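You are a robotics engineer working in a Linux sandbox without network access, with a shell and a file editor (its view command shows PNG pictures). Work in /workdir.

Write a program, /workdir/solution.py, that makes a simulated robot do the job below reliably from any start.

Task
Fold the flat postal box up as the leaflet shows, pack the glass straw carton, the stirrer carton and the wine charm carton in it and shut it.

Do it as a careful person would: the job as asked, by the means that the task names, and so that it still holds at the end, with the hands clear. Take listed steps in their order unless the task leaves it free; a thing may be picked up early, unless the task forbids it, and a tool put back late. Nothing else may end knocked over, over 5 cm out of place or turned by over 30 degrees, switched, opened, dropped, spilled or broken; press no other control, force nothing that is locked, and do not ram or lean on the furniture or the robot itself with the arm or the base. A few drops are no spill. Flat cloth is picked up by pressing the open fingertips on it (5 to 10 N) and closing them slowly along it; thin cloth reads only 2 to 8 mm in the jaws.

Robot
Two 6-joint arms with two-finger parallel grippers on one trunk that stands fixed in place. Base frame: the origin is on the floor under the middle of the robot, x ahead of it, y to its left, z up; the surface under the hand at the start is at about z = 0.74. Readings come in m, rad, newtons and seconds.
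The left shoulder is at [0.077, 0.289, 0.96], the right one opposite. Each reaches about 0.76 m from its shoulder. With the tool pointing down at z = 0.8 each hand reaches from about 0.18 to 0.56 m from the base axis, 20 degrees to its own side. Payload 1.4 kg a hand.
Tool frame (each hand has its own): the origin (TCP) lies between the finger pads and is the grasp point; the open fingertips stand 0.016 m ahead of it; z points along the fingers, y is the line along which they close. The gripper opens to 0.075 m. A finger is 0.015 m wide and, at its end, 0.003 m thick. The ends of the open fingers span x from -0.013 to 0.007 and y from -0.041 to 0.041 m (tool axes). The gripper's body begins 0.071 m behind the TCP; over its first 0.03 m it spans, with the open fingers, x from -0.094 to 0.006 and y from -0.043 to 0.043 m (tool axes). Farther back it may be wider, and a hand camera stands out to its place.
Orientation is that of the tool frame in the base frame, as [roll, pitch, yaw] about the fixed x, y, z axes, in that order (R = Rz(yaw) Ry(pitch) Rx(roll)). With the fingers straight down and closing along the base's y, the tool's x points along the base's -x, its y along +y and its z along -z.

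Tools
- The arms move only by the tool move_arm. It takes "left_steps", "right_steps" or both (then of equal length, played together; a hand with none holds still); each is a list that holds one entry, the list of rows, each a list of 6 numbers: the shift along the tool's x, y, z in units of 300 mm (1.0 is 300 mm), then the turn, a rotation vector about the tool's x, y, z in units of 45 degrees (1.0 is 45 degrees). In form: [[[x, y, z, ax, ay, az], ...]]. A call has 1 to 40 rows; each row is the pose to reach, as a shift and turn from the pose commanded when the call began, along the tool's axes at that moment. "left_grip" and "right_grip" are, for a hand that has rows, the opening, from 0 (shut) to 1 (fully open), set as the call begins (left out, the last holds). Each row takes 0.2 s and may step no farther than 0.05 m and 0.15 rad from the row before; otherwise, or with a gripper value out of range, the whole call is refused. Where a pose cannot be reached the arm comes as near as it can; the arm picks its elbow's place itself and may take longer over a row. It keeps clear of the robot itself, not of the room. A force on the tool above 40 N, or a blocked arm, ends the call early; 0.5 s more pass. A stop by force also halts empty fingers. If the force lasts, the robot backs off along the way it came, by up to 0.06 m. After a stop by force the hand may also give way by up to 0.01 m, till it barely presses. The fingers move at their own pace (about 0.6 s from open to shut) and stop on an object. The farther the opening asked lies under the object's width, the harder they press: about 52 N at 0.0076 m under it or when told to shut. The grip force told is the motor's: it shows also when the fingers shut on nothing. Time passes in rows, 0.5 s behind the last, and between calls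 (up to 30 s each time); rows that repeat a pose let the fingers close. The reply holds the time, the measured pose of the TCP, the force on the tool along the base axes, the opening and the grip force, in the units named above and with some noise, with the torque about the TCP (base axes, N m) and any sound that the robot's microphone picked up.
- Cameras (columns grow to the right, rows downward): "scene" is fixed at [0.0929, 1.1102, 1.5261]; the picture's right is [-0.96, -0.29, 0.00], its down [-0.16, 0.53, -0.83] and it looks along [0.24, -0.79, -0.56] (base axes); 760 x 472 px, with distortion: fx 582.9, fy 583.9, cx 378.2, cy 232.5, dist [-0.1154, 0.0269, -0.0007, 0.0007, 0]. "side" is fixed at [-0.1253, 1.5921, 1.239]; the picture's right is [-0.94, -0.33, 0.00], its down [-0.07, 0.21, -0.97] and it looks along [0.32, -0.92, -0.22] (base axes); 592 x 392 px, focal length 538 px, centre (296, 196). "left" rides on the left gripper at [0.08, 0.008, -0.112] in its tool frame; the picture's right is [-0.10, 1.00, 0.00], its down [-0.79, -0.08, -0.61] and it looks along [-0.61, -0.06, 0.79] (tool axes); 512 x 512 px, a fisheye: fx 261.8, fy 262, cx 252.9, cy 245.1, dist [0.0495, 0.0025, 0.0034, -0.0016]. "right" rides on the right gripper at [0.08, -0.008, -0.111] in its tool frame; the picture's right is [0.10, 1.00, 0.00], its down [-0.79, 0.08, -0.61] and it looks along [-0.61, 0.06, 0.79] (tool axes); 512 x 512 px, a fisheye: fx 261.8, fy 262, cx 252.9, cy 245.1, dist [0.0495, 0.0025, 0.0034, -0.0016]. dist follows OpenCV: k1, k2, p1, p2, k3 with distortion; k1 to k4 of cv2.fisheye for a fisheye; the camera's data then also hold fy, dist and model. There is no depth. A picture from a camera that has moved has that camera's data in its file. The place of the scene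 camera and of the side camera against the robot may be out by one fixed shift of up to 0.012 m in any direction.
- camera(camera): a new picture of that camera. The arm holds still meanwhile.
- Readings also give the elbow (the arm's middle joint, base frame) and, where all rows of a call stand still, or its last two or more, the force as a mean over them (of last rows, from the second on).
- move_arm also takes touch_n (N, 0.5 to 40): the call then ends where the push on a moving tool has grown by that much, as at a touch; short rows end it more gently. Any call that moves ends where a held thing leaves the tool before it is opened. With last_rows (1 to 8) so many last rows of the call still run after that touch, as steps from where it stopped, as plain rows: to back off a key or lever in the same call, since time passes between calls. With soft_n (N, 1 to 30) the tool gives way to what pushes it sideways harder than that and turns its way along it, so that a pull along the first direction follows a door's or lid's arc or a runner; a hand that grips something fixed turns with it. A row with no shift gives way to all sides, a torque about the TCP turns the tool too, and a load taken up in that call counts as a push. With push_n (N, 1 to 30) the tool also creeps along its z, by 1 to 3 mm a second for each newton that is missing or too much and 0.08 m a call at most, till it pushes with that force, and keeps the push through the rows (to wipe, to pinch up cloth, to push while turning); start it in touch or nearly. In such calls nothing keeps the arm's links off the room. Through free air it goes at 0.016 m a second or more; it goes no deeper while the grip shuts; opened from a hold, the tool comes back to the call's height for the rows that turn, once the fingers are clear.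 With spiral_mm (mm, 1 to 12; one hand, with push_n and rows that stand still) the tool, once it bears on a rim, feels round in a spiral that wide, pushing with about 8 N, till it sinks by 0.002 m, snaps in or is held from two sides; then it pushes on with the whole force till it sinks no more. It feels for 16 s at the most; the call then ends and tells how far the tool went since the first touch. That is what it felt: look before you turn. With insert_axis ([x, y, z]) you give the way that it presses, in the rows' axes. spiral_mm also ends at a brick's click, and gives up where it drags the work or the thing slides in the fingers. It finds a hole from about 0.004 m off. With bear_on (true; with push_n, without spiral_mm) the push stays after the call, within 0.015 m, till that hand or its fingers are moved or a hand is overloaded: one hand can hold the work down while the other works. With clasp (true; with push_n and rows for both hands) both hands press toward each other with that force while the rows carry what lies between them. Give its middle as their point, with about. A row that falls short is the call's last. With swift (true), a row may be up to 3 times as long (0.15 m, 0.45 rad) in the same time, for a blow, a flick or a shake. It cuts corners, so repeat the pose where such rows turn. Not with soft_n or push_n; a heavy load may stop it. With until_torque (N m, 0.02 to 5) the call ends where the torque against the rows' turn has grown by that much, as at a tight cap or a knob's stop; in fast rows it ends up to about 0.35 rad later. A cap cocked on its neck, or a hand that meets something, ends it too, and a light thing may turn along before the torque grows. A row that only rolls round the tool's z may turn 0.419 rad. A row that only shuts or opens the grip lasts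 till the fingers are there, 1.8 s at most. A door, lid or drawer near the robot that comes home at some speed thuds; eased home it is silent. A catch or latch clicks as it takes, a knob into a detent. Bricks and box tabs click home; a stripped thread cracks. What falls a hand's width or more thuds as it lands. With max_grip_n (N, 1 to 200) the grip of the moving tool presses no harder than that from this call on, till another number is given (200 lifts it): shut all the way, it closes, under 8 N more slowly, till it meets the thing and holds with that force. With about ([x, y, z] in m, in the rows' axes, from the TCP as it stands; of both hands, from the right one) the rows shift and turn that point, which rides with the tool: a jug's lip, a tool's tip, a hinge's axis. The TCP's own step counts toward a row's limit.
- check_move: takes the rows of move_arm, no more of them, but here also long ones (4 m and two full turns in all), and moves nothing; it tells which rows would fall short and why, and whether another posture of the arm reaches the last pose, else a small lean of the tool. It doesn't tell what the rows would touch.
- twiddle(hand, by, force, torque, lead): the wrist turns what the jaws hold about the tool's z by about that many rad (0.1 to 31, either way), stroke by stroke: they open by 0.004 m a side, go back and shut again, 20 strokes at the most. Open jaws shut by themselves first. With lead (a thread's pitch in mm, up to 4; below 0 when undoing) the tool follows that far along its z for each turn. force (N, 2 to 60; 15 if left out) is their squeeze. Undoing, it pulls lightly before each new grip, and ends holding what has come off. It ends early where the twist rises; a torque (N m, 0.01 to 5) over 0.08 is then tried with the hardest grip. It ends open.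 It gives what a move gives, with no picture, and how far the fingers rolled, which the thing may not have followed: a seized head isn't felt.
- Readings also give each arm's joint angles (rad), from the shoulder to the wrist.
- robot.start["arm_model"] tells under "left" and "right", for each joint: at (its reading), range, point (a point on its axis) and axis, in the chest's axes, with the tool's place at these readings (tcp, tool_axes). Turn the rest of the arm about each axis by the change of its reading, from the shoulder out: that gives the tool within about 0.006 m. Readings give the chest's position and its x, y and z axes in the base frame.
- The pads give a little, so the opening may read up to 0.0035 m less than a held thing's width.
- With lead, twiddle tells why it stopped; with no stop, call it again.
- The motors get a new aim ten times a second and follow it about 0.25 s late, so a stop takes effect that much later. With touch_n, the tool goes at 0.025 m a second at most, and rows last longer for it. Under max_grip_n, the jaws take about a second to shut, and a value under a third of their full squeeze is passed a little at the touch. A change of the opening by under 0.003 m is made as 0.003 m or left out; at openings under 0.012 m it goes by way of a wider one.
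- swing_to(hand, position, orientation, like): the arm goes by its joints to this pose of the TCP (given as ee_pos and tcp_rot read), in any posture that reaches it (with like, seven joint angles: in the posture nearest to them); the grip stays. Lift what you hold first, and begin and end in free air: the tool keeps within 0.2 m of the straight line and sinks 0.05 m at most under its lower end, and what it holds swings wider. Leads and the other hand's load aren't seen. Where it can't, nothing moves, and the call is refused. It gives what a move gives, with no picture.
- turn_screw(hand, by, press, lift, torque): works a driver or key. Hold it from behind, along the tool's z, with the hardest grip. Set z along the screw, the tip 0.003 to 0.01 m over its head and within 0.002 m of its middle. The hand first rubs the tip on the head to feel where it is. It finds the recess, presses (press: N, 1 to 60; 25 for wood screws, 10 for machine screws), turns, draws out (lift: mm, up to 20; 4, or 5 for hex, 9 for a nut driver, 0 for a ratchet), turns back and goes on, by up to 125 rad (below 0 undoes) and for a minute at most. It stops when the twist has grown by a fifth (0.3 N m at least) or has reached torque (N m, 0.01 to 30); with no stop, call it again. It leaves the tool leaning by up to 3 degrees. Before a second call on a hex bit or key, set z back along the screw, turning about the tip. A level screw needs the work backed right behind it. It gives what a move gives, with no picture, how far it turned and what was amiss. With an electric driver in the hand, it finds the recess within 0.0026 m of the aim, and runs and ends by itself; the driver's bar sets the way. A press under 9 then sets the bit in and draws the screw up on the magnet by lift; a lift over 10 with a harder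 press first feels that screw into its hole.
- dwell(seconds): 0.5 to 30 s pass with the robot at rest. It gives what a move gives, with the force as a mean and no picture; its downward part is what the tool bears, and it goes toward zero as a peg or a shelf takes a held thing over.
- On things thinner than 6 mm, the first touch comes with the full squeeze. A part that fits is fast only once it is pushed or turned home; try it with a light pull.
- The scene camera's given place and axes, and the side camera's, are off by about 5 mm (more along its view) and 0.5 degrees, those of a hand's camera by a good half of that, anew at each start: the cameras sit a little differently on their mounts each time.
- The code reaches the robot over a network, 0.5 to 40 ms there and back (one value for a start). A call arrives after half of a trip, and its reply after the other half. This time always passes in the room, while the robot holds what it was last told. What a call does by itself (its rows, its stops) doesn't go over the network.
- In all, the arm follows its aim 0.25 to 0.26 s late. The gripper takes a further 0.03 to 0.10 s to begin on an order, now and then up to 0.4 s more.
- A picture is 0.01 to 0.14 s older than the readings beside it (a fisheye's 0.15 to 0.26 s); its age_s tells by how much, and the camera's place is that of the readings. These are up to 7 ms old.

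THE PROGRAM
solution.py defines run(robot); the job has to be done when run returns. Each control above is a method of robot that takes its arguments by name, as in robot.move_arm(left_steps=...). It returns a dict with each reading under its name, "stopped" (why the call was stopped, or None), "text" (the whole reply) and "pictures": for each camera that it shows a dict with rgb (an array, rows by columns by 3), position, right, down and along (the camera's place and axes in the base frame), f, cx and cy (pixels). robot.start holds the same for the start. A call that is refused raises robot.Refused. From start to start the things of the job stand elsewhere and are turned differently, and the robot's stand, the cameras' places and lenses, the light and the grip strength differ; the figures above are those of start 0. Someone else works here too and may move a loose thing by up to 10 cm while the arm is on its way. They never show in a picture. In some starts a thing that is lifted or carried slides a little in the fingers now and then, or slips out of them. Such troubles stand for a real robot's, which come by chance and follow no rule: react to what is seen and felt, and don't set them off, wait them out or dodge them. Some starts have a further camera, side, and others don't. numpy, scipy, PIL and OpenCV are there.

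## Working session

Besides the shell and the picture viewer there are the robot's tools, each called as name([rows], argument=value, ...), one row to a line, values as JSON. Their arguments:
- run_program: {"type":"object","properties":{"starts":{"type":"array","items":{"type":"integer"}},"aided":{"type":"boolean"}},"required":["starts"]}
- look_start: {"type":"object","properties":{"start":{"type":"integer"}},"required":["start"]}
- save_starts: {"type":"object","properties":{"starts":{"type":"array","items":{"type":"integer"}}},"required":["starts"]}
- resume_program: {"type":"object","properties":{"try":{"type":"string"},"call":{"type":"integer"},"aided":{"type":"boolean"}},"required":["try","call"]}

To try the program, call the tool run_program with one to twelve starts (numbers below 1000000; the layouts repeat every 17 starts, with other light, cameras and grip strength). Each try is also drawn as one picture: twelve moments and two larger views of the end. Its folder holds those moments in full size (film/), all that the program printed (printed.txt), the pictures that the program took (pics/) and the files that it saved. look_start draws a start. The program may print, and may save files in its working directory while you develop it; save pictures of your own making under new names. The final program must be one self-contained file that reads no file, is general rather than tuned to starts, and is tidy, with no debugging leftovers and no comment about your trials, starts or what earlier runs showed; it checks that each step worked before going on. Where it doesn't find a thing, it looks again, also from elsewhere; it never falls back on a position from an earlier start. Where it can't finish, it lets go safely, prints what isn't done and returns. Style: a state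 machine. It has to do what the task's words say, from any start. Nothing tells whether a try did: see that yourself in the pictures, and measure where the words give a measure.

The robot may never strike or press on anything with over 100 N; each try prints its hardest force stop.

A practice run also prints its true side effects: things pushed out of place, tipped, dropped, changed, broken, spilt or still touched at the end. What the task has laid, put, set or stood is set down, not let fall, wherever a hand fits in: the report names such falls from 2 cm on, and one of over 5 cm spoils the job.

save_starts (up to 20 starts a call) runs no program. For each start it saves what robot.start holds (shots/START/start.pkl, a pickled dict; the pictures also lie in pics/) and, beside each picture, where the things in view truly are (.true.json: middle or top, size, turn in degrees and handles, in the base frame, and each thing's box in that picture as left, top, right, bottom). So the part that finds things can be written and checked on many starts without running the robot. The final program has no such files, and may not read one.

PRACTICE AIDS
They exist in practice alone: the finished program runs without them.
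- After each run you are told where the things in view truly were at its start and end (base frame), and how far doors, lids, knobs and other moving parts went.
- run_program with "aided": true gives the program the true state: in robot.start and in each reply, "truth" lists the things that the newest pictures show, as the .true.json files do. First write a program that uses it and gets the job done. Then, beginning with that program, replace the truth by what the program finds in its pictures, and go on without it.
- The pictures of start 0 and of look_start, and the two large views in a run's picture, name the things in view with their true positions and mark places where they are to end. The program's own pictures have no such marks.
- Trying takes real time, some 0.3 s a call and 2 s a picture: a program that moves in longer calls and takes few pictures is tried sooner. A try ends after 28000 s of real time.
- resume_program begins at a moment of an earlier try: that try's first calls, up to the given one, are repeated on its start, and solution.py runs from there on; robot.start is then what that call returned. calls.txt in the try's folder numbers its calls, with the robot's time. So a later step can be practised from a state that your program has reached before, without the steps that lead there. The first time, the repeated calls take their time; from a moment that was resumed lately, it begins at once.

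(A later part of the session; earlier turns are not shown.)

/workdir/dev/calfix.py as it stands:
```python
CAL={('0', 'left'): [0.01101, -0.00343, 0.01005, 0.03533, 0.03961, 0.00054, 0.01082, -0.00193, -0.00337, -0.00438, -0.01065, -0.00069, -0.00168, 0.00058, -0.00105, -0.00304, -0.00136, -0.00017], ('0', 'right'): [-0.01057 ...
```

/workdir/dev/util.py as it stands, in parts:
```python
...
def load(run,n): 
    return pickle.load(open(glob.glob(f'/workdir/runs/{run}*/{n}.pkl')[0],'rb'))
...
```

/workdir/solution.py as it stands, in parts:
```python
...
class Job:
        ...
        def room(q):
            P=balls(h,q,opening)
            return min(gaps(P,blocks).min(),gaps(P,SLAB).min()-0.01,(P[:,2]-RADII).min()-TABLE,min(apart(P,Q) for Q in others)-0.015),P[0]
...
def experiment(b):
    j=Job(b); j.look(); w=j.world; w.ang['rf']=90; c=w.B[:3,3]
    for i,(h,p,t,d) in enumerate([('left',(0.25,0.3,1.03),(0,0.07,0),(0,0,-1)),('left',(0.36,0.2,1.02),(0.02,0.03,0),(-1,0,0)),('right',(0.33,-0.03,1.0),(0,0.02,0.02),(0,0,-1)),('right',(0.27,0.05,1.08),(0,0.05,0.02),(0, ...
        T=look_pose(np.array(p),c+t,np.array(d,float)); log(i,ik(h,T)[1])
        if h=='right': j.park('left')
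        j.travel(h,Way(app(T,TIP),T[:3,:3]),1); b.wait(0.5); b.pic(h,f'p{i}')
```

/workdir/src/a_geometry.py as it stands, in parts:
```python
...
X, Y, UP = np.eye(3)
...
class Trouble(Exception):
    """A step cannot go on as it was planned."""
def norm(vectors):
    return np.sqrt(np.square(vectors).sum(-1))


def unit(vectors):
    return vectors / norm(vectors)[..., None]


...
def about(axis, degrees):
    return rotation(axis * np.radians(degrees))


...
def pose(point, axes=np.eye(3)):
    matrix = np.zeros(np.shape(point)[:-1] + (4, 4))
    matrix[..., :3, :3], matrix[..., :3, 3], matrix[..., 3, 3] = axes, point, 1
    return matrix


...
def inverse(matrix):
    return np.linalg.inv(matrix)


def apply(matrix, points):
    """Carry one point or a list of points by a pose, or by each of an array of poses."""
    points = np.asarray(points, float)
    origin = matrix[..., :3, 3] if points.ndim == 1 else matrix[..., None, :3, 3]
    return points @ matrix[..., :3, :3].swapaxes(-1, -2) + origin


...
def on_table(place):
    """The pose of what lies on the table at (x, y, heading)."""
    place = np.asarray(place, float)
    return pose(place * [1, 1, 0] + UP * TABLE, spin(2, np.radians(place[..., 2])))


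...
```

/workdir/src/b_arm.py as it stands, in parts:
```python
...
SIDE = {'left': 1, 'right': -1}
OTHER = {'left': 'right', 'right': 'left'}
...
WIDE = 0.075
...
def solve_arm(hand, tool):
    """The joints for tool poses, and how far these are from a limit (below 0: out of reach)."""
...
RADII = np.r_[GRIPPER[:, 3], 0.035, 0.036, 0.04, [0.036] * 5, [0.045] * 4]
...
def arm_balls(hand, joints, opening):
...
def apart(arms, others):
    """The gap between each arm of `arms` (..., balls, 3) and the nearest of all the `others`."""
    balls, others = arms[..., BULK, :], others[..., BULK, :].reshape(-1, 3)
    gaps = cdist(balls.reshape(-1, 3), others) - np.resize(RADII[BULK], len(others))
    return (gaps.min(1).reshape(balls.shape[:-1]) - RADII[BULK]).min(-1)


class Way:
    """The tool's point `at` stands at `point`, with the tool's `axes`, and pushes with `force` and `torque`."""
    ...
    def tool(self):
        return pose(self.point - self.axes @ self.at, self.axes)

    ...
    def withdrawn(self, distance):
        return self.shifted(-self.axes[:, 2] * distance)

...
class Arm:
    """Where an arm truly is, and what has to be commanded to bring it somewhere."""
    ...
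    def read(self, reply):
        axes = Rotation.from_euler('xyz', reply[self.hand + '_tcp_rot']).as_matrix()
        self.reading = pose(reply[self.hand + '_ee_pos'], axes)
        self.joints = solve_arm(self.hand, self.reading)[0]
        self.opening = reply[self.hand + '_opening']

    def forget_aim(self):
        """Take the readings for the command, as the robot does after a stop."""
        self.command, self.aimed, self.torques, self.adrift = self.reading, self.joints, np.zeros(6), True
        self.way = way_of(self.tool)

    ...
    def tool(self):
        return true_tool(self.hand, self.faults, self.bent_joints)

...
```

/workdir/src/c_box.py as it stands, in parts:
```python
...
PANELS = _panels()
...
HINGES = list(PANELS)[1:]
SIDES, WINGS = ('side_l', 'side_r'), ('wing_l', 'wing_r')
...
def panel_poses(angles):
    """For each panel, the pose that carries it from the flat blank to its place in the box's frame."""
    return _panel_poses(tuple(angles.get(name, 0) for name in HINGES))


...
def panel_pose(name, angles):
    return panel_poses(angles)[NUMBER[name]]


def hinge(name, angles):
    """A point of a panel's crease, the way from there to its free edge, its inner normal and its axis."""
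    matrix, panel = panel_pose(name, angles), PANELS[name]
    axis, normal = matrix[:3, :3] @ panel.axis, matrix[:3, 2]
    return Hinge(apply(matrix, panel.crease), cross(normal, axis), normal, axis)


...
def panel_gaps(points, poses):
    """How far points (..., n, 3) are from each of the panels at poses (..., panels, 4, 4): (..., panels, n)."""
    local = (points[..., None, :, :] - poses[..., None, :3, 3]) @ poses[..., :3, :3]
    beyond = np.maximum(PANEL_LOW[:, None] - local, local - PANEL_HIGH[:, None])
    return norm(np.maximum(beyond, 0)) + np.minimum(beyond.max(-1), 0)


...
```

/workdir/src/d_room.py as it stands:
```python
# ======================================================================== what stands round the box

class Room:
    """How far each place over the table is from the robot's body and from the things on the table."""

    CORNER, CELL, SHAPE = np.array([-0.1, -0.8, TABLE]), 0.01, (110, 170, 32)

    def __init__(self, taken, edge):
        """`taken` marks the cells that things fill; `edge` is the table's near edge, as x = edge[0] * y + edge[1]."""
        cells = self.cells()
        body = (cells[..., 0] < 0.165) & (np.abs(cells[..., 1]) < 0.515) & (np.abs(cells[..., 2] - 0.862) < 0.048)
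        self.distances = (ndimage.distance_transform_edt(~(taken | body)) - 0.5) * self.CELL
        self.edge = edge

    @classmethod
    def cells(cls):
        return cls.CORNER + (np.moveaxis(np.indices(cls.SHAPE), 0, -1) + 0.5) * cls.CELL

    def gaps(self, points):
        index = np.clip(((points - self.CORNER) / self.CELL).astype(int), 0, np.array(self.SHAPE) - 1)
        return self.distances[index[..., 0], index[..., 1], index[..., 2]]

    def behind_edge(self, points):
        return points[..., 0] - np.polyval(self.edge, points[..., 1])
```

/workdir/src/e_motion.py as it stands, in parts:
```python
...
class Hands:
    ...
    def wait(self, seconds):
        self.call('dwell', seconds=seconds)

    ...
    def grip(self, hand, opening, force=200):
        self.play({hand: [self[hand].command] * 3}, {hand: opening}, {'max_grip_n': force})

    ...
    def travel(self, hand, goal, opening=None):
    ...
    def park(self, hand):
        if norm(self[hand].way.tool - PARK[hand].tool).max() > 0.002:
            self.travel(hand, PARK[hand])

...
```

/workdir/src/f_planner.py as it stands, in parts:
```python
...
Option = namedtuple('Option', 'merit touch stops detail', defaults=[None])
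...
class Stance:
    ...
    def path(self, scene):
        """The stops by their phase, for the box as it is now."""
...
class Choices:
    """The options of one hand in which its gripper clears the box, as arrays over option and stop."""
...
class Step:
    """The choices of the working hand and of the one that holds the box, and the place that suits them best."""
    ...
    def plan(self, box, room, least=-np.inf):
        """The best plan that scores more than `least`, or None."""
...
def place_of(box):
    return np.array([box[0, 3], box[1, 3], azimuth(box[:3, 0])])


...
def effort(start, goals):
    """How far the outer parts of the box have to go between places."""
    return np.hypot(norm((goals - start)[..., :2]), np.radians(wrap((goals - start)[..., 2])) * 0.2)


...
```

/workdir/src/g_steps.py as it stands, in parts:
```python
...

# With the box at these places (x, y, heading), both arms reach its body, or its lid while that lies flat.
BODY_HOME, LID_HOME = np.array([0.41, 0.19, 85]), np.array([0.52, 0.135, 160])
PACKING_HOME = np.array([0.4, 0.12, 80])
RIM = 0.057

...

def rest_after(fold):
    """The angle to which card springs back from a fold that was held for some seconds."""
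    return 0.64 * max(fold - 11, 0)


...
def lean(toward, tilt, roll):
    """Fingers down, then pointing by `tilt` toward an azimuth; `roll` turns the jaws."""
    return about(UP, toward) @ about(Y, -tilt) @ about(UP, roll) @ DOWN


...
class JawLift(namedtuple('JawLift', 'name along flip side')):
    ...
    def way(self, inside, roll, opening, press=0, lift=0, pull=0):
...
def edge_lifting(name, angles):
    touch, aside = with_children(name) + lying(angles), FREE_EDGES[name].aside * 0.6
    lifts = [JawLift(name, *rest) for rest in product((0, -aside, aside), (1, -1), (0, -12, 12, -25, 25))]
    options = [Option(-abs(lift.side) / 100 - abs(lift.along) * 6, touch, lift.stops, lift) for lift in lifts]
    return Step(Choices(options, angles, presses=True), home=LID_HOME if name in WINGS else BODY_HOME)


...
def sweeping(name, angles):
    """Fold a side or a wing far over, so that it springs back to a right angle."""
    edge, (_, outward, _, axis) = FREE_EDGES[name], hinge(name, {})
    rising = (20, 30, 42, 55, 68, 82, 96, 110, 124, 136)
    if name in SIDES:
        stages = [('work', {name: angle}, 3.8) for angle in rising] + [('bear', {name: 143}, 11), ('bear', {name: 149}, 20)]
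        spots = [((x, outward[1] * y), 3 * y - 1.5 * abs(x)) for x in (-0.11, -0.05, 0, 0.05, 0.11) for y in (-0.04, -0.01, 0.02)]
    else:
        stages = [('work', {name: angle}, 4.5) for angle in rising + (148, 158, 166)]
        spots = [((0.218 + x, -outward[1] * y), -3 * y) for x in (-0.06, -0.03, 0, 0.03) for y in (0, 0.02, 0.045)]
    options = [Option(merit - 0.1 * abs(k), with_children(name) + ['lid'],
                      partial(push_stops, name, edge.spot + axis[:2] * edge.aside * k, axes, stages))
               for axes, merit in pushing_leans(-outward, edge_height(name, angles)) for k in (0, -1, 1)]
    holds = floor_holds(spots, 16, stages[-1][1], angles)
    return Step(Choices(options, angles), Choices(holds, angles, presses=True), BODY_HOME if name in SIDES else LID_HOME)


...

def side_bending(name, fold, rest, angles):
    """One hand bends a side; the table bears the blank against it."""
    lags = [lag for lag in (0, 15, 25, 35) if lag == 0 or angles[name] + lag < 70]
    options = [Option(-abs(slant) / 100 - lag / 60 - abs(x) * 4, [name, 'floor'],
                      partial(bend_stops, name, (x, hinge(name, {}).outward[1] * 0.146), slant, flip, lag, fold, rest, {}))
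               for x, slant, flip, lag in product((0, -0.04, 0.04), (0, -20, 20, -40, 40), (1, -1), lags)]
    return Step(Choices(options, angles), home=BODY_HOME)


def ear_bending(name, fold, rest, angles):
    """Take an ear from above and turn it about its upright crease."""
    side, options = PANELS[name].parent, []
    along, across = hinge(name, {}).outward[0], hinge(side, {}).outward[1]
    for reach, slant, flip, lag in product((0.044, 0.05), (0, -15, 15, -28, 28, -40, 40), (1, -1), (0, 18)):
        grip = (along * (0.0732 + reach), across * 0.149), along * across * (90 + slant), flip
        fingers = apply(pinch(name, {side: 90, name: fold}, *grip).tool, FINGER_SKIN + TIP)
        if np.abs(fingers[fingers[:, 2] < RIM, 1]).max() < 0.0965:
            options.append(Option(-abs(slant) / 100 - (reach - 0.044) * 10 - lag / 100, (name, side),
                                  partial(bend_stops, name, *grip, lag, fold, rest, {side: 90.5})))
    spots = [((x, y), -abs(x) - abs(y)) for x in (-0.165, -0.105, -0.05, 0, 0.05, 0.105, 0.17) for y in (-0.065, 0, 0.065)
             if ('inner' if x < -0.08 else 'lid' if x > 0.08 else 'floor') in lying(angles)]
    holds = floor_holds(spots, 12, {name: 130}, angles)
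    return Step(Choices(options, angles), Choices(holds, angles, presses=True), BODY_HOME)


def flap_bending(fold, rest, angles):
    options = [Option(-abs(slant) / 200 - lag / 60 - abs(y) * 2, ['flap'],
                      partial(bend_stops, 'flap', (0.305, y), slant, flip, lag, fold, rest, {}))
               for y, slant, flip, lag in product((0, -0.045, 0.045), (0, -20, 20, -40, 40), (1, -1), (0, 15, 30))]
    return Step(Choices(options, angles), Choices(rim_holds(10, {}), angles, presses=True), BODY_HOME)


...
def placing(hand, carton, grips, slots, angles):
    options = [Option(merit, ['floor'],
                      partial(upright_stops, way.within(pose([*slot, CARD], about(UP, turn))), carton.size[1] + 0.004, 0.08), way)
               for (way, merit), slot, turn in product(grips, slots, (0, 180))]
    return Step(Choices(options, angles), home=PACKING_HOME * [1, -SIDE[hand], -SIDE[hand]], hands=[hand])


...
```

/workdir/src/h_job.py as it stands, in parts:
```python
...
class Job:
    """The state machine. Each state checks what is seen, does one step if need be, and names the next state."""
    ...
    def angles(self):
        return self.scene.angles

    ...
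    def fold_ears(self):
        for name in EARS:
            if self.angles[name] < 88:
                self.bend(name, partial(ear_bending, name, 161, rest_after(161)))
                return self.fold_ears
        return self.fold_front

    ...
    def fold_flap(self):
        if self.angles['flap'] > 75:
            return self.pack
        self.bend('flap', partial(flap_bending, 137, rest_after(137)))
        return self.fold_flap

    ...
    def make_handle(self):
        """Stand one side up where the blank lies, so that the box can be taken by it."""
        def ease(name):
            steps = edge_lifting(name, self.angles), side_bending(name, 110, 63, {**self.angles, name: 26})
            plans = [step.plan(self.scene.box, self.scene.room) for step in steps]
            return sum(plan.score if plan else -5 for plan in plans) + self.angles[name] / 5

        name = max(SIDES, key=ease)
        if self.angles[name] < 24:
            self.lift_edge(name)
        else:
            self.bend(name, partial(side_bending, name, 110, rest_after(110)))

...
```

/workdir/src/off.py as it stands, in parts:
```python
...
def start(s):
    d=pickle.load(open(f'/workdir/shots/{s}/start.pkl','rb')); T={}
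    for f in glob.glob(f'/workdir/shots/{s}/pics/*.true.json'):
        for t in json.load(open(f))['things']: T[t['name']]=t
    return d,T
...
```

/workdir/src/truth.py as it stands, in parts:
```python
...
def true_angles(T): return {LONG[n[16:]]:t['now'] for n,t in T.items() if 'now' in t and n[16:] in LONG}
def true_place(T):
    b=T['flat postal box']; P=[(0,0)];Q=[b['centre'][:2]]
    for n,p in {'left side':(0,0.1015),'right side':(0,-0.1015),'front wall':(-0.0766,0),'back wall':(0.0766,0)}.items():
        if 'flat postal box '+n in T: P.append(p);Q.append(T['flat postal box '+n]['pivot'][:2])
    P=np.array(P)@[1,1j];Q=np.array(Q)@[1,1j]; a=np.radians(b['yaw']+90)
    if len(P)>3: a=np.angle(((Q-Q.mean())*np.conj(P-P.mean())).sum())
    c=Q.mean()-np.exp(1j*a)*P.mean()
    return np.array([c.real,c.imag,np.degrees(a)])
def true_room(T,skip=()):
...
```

```bash
cd /workdir/src && df -h /workdir | tail -1; python3 - <<'EOF'
import json,glob
for f in glob.glob('/workdir/shots/0/pics/*scene*.true.json'):
    for t in json.load(open(f))['things']:
        if 'carton' in t['name'] or 'tray' in t['name'] or t['name']=='flat postal box' or 'insi' in t['name']: print(t)
s=open('g_steps.py').read()
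s=s.replace('''# With the box at these places (x, y, heading), both arms reach its body, or its lid while that lies flat.
BODY_HOME, LID_HOME = np.array([0.41, 0.19, 85]), np.array([0.52, 0.135, 160])
PACKING_HOME = np.array([0.4, 0.12, 80])
''','''# With the box at these places (x, y, heading), both arms reach its sides, its body, or its lid while that lies flat.
SIDES_HOME, BODY_HOME, LID_HOME = np.array([[0.41, 0.15, 30], [0.41, 0.17, 82], [0.52, 0.135, 160]])
''')
s=s.replace("home=LID_HOME if name in WINGS else BODY_HOME)","home=home_for(name))").replace("BODY_HOME if name in SIDES else LID_HOME)","home_for(name))")
s=s.replace("home=PACKING_HOME * [1, -SIDE[hand], -SIDE[hand]]","home=BODY_HOME")
s=s.replace('''def rest_after(''','''def home_for(name):
    return SIDES_HOME if name in SIDES else LID_HOME if name in WINGS else BODY_HOME


def rest_after(''')
s=s.replace('''def side_bending(name, fold, rest, angles):''','''def side_bending(name, angles):''')
s=s.replace('''    options = [Option(-abs(slant) / 100 - lag / 60 - abs(x) * 4, [name, 'floor'],
                      partial(bend_stops, name, (x, hinge(name, {}).outward[1] * 0.146), slant, flip, lag, fold, rest, {}))
               for x, slant, flip, lag in product((0, -0.04, 0.04), (0, -20, 20, -40, 40), (1, -1), lags)]
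    return Step(Choices(options, angles), home=BODY_HOME)
''','''    y = hinge(name, {}).outward[1] * 0.146
    options = [Option((fold - 110) / 60 - abs(slant) / 100 - lag / 60 - abs(x) * 4, [name, 'floor'],
                      partial(bend_stops, name, (x, y), slant, flip, lag, fold, rest_after(fold), {}))
               for x, slant, flip, lag, fold in product((0, -0.04, 0.04), (0, -20, 20, -40, 40), (1, -1), lags, (110, 94))]
    return Step(Choices(options, angles), home=SIDES_HOME)
''')
s=s.replace("def ear_bending(name, fold, rest, angles):","def ear_bending(name, angles):").replace('''upright crease."""''','''upright crease, in two goes where the wrist cannot turn so far."""''')
s=s.replace('''    for reach, slant, flip, lag in product((0.044, 0.05), (0, -15, 15, -28, 28, -40, 40), (1, -1), (0, 18)):''','''    folds = (161, 115) if angles[name] < 40 else (161,)
    for reach, slant, flip, lag, fold in product((0.044, 0.05), (0, -15, 15, -28, 28, -40, 40), (1, -1), (0, 18), folds):''')
s=s.replace('''Option(-abs(slant) / 100 - (reach - 0.044) * 10 - lag / 100, (name, side),
                                  partial(bend_stops, name, *grip, lag, fold, rest, {side: 90.5})))''','''Option((fold - 161) / 80 - abs(slant) / 100 - (reach - 0.044) * 10 - lag / 100, (name, side),
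                                  partial(bend_stops, name, *grip, lag, fold, rest_after(fold), {side: 90.5})))''')
s=s.replace("def flap_bending(fold, rest, angles):","def flap_bending(angles):").replace("slant, flip, lag, fold, rest, {}))\n               for y,","slant, flip, lag, 137, rest_after(137), {}))\n               for y,")
open('g_steps.py','w').write(s)
s=open('h_job.py').read()
s=s.replace("partial(ear_bending, name, 161, rest_after(161))","partial(ear_bending, name)").replace("partial(flap_bending, 137, rest_after(137))","flap_bending").replace("side_bending(name, 110, 63, {","side_bending(name, {").replace("partial(side_bending, name, 110, rest_after(110))","partial(side_bending, name)")
open('h_job.py','w').write(s)
EOF
cat > e2_eyes.py <<'EOF'
# ======================================================================== looking

class Eyes:
    """Takes the hand cameras to where they see what is in question, and hands their pictures to the scene."""

    def __init__(self, hands, scene):
        self.hands, self.scene = hands, scene

    def look(self, camera):
        return self.scene.see(camera, self.hands.call('camera', camera=camera)['pictures'][camera])

    def viewpoints(self, hand, target):
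        """Ways in which the hand points at the target from free air, with their joints and a rating of their room."""
        scene, leans = self.scene, product(range(0, 360, 30), (8, 24, 40), range(0, 360, 45))
        ways = [Way(target, lean(*angles)).withdrawn(distance) for angles in leans for distance in (0.13, 0.19)]
        joints, margins = solve_arm(hand, np.array([way.tool for way in ways]))
        numbers = np.flatnonzero(margins > 0.15)
        balls = arm_balls(hand, joints[numbers], WIDE)
        gaps = np.minimum(panel_gaps(balls, scene.box @ panel_poses(scene.angles)).min(1), scene.room.gaps(balls))
        gaps = np.minimum((gaps - RADII).min(1), apart(balls, self.hands[OTHER[hand]].balls) - 0.02)
        numbers = numbers[gaps > 0.03]
        return [ways[number] for number in numbers], joints[numbers]

    def view(self, hand, target):
        """Look at the target from a slant, without a long way for the arm."""
        ways, joints = self.viewpoints(hand, target)
        if ways:
            slants = [norm(unit(apply(way.tool, LENS) - target)[:2]) for way in ways]
            scores = np.minimum(slants, 0.65) * 3 - norm(joints - self.hands[hand].joints) * 0.5
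            self.hands.travel(hand, ways[scores.argmax()], WIDE)
            self.hands.wait(0.5)
            self.look(hand)

    def inspect(self, names):
        """See how these panels stand."""
        middles = [apply(panel_pose(name, self.scene.angles), [*PANELS[name].outline.mean(0), 0]) for name in names]
        target = apply(self.scene.box, np.mean(middles, 0))
        for hand in sorted(SIDE, key=lambda hand: norm(self.hands[hand].point - target)):
            self.view(hand, target)

    def confirm(self, hand):
        """Look from where the hand stands, to be sure that the box is still where the plan has it."""
        before = place_of(self.scene.box)
        self.hands.wait(0.5)
        self.look(hand)
        if effort(before, place_of(self.scene.box)) > 0.02:
            raise Trouble('the box has been moved')

    def survey(self):
        for hand in SIDE:
            self.hands.park(hand)
            self.look(hand)

    def confirm_carton(self, hand, carton):
        self.hands.wait(0.5)
        self.look(hand)

    def inspect_carton(self, carton):
        self.inspect(['floor'])


EOF
cat > stub.py <<'EOF'
LENS=np.array([0.08,0,-0.112])
class Carton:
    def __init__(s,name,size): s.name,s.size,s.pose=name,np.array(size),None
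Load=namedtuple('Load','carton grip balls')
class Scene:
    def __init__(s,start):
        s.arms={h:Arm(h,start) for h in SIDE}; s.carried=None; s.angles={n:0. for n in HINGES}; s.box=np.eye(4)
        s.cartons=[Carton('glass straw carton',(0.125,0.04,0.019)),Carton('stirrer carton',(0.115,0.034,0.018)),Carton('wine charm carton',(0.075,0.045,0.02))]
    def expect(s,angles): EVENTS.append(('expect',dict(angles))); s.angles.update(angles)
    def put(s,place): EVENTS.append(('put',place)); s.box=on_table(place)
    def holds(s,c): return (np.abs(apply(inverse(s.box),c.pose[:3,3]))<[0.07,0.1,0.03]).all()
    def slots_for(s,c): return [[(0.007,0)],[(0.003,-0.05)],[(0.003,0.054)]][s.cartons.index(c)]
    def pick_up(s,c,grip): s.carried=Load(c,grip,apply(inverse(grip.tool),[[x*c.size[0],y*c.size[1],0.01] for x in (-0.4,0,0.4) for y in (-0.3,0.3)]))
    def put_down(s,way): s.carried.carton.pose=way.tool@inverse(s.carried.grip.tool); s.carried=None
    def see(s,camera,picture):
        record(s,camera,picture); s.cheat()
    def cheat(s):
        T=SPY.seen; s.box=on_table(true_place(T)); s.angles.update(true_angles(SPY.now))
        for c in s.cartons:
            if c.name in T and 'size' in T[c.name]: c.pose=pose(np.array(T[c.name]['centre'])-UP*c.size[2]/2,about(UP,T[c.name]['yaw']))
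        s.room=true_room(T,[c.name for c in s.cartons if s.holds(c) or s.carried and s.carried.carton is c])
EOF
cat > aid.py <<'EOF'
# ---- development only
import pickle,time,glob,traceback
np.set_printoptions(precision=3,suppress=True,linewidth=200)
LOG=open('log.txt','w'); EVENTS=[]; SNAPS={}
def log(*a): print(*a,file=LOG,flush=True)
def short(angles,names=None): return ' '.join(f'{n}={a:.0f}' for n,a in angles.items() if (n in names if names else abs(a)>0.6))
class Spy:
    def __init__(s,robot): s.robot,s.start,s.Refused=robot,robot.start,robot.Refused; s.calls=0; s.seen={}; s.rec=[]; s.note(robot.start,'start',{})
    def note(s,r,name,a):
        s.last=r; s.now={t['name']:t for t in r.get('truth') or []}; s.seen.update(s.now)
        if name!='start':
            A=JOB.scene.arms; s.rec.append(dict(call=s.calls,name=name,time=r['time'],angles=true_angles(s.now),place=true_place(s.now) if 'flat postal box' in s.now else None,box=JOB.scene.box,
              ways={h:vars(A[h].way) for h in SIDE},r={k:v for k,v in r.items() if k not in('pictures','truth','text')}))
        for k in r:
            if k=='heard' or 'reach' in k or 'leant' in k or k=='stopped' and r[k]: log(f'   [{s.calls}] {k[:22]}: {str(r[k])[:110]}')
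    def __getattr__(s,name):
        def call(**a):
            s.calls+=1; r=getattr(s.robot,name)(**a); s.note(r,name,a); return r
        return call
def record(scene,camera,picture):
    p=dict(picture); p['rgb']=cv2.imencode('.png',np.ascontiguousarray(p['rgb'][...,::-1]))[1]
    EVENTS.append(('see',camera,p,dict(call=SPY.calls,truth=dict(SPY.now),seen=dict(SPY.seen),arms={h:{k:v for k,v in vars(a).items() if k!='way'} for h,a in scene.arms.items()},carried=bool(scene.carried))))
def plain(o):
    if isinstance(o,(Arm,Way,Room,Scene,Carton)): return ('@',type(o).__name__,plain(vars(o))) if not isinstance(o,Room) else ('@','Room',{'distances':o.distances.astype(np.float16),'edge':o.edge})
    if type(o) is dict: return {k:plain(v) for k,v in o.items()}
    if type(o) is list: return [plain(v) for v in o]
    return o
def revive(o):
    if type(o) is tuple and len(o)==3 and isinstance(o[0],str) and o[0]=='@':
        x=object.__new__(globals()[o[1]]); vars(x).update(revive(o[2]))
        if o[1]=='Room': x.distances=x.distances.astype(float)
        return x
    if type(o) is dict: return {k:revive(v) for k,v in o.items()}
    if type(o) is list: return [revive(v) for v in o]
    return o
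def spy_on(cls,name,before=None,after=None):
    f=getattr(cls,name)
    def g(self,*a,**k):
        if before: before(self,*a,**k)
        r=f(self,*a,**k)
        if after: after(self,r,*a,**k)
        return r
    g.__name__=name; setattr(cls,name,g)
def planned(job,plan,make):
    R=job.scene.box[:3,:3]; z=lambda st:next(iter(st.path(job.scene).values()))[0].way.axes[:,2]@R
    log(f'  plan {plan.score:.2f} {plan.worker.hand} z{np.round(z(plan.worker),1)} share {plan.worker.share:.1f}',f'hold {np.round(apply(inverse(job.scene.box),plan.holder.path(job.scene)["hold"][0].way.point)[:2],2)} {plan.holder.share:.1f}' if plan.holder else '','at',place_of(job.scene.box))
def peak(first,names):
    return ' '.join(f"{n}^{max([k['angles'][n] for k in SPY.rec if k['call']>first and n in k['angles']],default=-1):.0f}" for n in names)
MARK=[0]
def counted(job,what,most): MARK[0]=SPY.calls; log(f'[{SPY.calls}] t={job.hands.time:.0f} cpu={time.process_time():.0f} {what}')
def released(job,r,plan,expected): log('  ->',peak(MARK[0],expected),'| true',short(true_angles(SPY.seen),expected),'| seen',short(job.angles,expected))
spy_on(Job,'prepare',after=planned); spy_on(Job,'count',counted); spy_on(Job,'release',after=released)
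spy_on(Job,'slide',after=lambda job,r,places:log('  slid toward',places[-1],'now',place_of(job.scene.box)))
spy_on(Hands,'push_round',after=lambda h,r,*a,**k:r or log('  slipped',SPY.calls))
STATES=['survey','fold_sides','fold_ears','fold_front','fold_wings','fold_back','fold_flap','pack','shut','finish']
class Enough(BaseException): pass
def snap(name):
    def before(job):
        if SPY.calls not in SNAPS: SNAPS[SPY.calls]=dict(state=name,scene=plain(job.scene),tries=dict(job.tries),seen=dict(SPY.seen))
        if name==globals().get('UNTIL'): raise Enough
    return before
for _n in STATES: spy_on(Job,_n,snap(_n))
def run(robot):
    global SPY,JOB
    SPY=Spy(robot); JOB=job=Job(SPY); state=None
    try:
        if 'RESUME' in globals():
            k=pickle.load(open(glob.glob(f'/workdir/runs/{RESUME[0]:03d}_*/snaps.pkl')[0],'rb'))[RESUME[1]]; SPY.calls=RESUME[1]; SPY.seen={**k['seen'],**SPY.seen}
            arms=job.scene.arms; old=revive(k['scene']); arms.update(old.arms); vars(job.scene).update(vars(old)); job.scene.arms=arms; job.survey=getattr(job,k['state'])
        elif hasattr(job.scene,'cheat'):
            p=robot.start['left_ee_pos'][0]; st=min({'0':0.3169,'13':0.2718,'9':0.2532}.items(),key=lambda kv:abs(kv[1]-p))[0]; job.scene.cheat()
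            for h,a in job.scene.arms.items(): a.faults=np.array(CAL[st,h]); a.forget_aim()
        experiment(job) if 'experiment' in globals() else job.run()
    except Enough: log('enough')
    except Exception: log(traceback.format_exc()[-900:])
    finally:
        log(f'end [{SPY.calls}] t={job.hands.time:.0f} cpu={time.process_time():.0f}',short(true_angles(SPY.seen)))
        for n,o in dict(events=EVENTS,snaps=SNAPS,rec=SPY.rec).items(): pickle.dump(o,open(n+'.pkl','wb'))
EOF
cat > mk.sh <<'EOF'
#!/bin/sh
# mk.sh [extra dev files]
cd /workdir/src
cat a_geometry.py b_arm.py c_box.py d_room.py ${SIGHT:-d_sight.py} e_motion.py f_planner.py g_steps.py e2_eyes.py h_job.py "$@" > ../solution.py
python3 -m py_compile ../solution.py
EOF
chmod +x mk.sh; echo "UNTIL='fold_wings'" > x.py; SIGHT=stub.py ./mk.sh truth.py ../dev/calfix.py aid.py x.py
```

```text
/dev/vda        252G  2.3G   79G   3% /
{'name': 'flat postal box', 'centre': [0.393, 0.166, 0.741], 'size': [0.203, 0.153, 0.003], 'yaw': -92.0, 'tilt': 0, 'foot_top_z': [0.74, 0.743], 'box': [321, 250, 419, 322]}
{'name': 'glass straw carton', 'centre': [0.25, -0.158, 0.753], 'size': [0.125, 0.04, 0.019], 'yaw': 71.0, 'tilt': 0, 'foot_top_z': [0.744, 0.763], 'box': [445, 198, 484, 229]}
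{'name': 'flat postal box inside', 'top': [0.395, 0.166, 0.743], 'size': [0.176, 0.116], 'yaw': -92.0}
{'name': 'stirrer carton', 'centre': [0.319, -0.185, 0.753], 'size': [0.115, 0.034, 0.018], 'yaw': 68.0, 'tilt': 0, 'foot_top_z': [0.744, 0.762], 'box': [422, 190, 458, 218]}
{'name': 'wine charm carton', 'centre': [0.387, -0.213, 0.754], 'size': [0.075, 0.045, 0.02], 'yaw': 65.0, 'tilt': 0, 'foot_top_z': [0.744, 0.764], 'box': [411, 184, 432, 206]}
{'name': 'white order tray', 'centre': [0.319, -0.185, 0.746], 'size': [0.18, 0.24, 0.012], 'yaw': 68.0, 'tilt': 0, 'foot_top_z': [0.74, 0.752], 'box': [384, 178, 496, 238]}
```

```bash
cd /workdir/src; ls -la; wc -l *.py; cat mk.sh; cat x.py
```

```text
total 144
drwxr-xr-x  2 agent agent  4096 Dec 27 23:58 .
drwxr-xr-x 10 agent agent  4096 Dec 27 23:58 ..
-rw-r--r--  1 agent agent  2893 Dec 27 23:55 a_geometry.py
-rw-r--r--  1 agent agent  5316 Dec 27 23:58 aid.py
-rw-r--r--  1 agent agent 11340 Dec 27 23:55 b_arm.py
-rw-r--r--  1 agent agent  4671 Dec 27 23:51 c_box.py
-rw-r--r--  1 agent agent  1157 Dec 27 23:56 d_room.py
-rw-r--r--  1 agent agent  2787 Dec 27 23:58 e2_eyes.py
-rw-r--r--  1 agent agent 10830 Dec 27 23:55 e_motion.py
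-rw-r--r--  1 agent agent 11650 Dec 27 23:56 f_planner.py
-rw-r--r--  1 agent agent 21857 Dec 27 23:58 g_steps.py
-rw-r--r--  1 agent agent 15353 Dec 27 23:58 h_job.py
-rwxr-xr-x  1 agent agent   234 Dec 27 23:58 mk.sh
-rw-r--r--  1 agent agent   754 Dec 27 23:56 off.py
-rw-r--r--  1 agent agent  1541 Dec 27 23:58 stub.py
-rw-r--r--  1 agent agent  1198 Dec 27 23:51 t0.py
-rw-r--r--  1 agent agent  1233 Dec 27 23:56 t1.py
-rw-r--r--  1 agent agent   684 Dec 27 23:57 t2.py
-rw-r--r--  1 agent agent  1567 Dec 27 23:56 truth.py
-rw-r--r--  1 agent agent    19 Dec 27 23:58 x.py
  106 a_geometry.py
   78 aid.py
  238 b_arm.py
  101 c_box.py
   26 d_room.py
   61 e2_eyes.py
  217 e_motion.py
  224 f_planner.py
  397 g_steps.py
  356 h_job.py
   13 off.py
   21 stub.py
   16 t0.py
   20 t1.py
   11 t2.py
   19 truth.py
    1 x.py
 1905 total
#!/bin/sh
# mk.sh [extra dev files]
cd /workdir/src
cat a_geometry.py b_arm.py c_box.py d_room.py ${SIGHT:-d_sight.py} e_motion.py f_planner.py g_steps.py e2_eyes.py h_job.py "$@" > ../solution.py
python3 -m py_compile ../solution.py
UNTIL='fold_wings'
```

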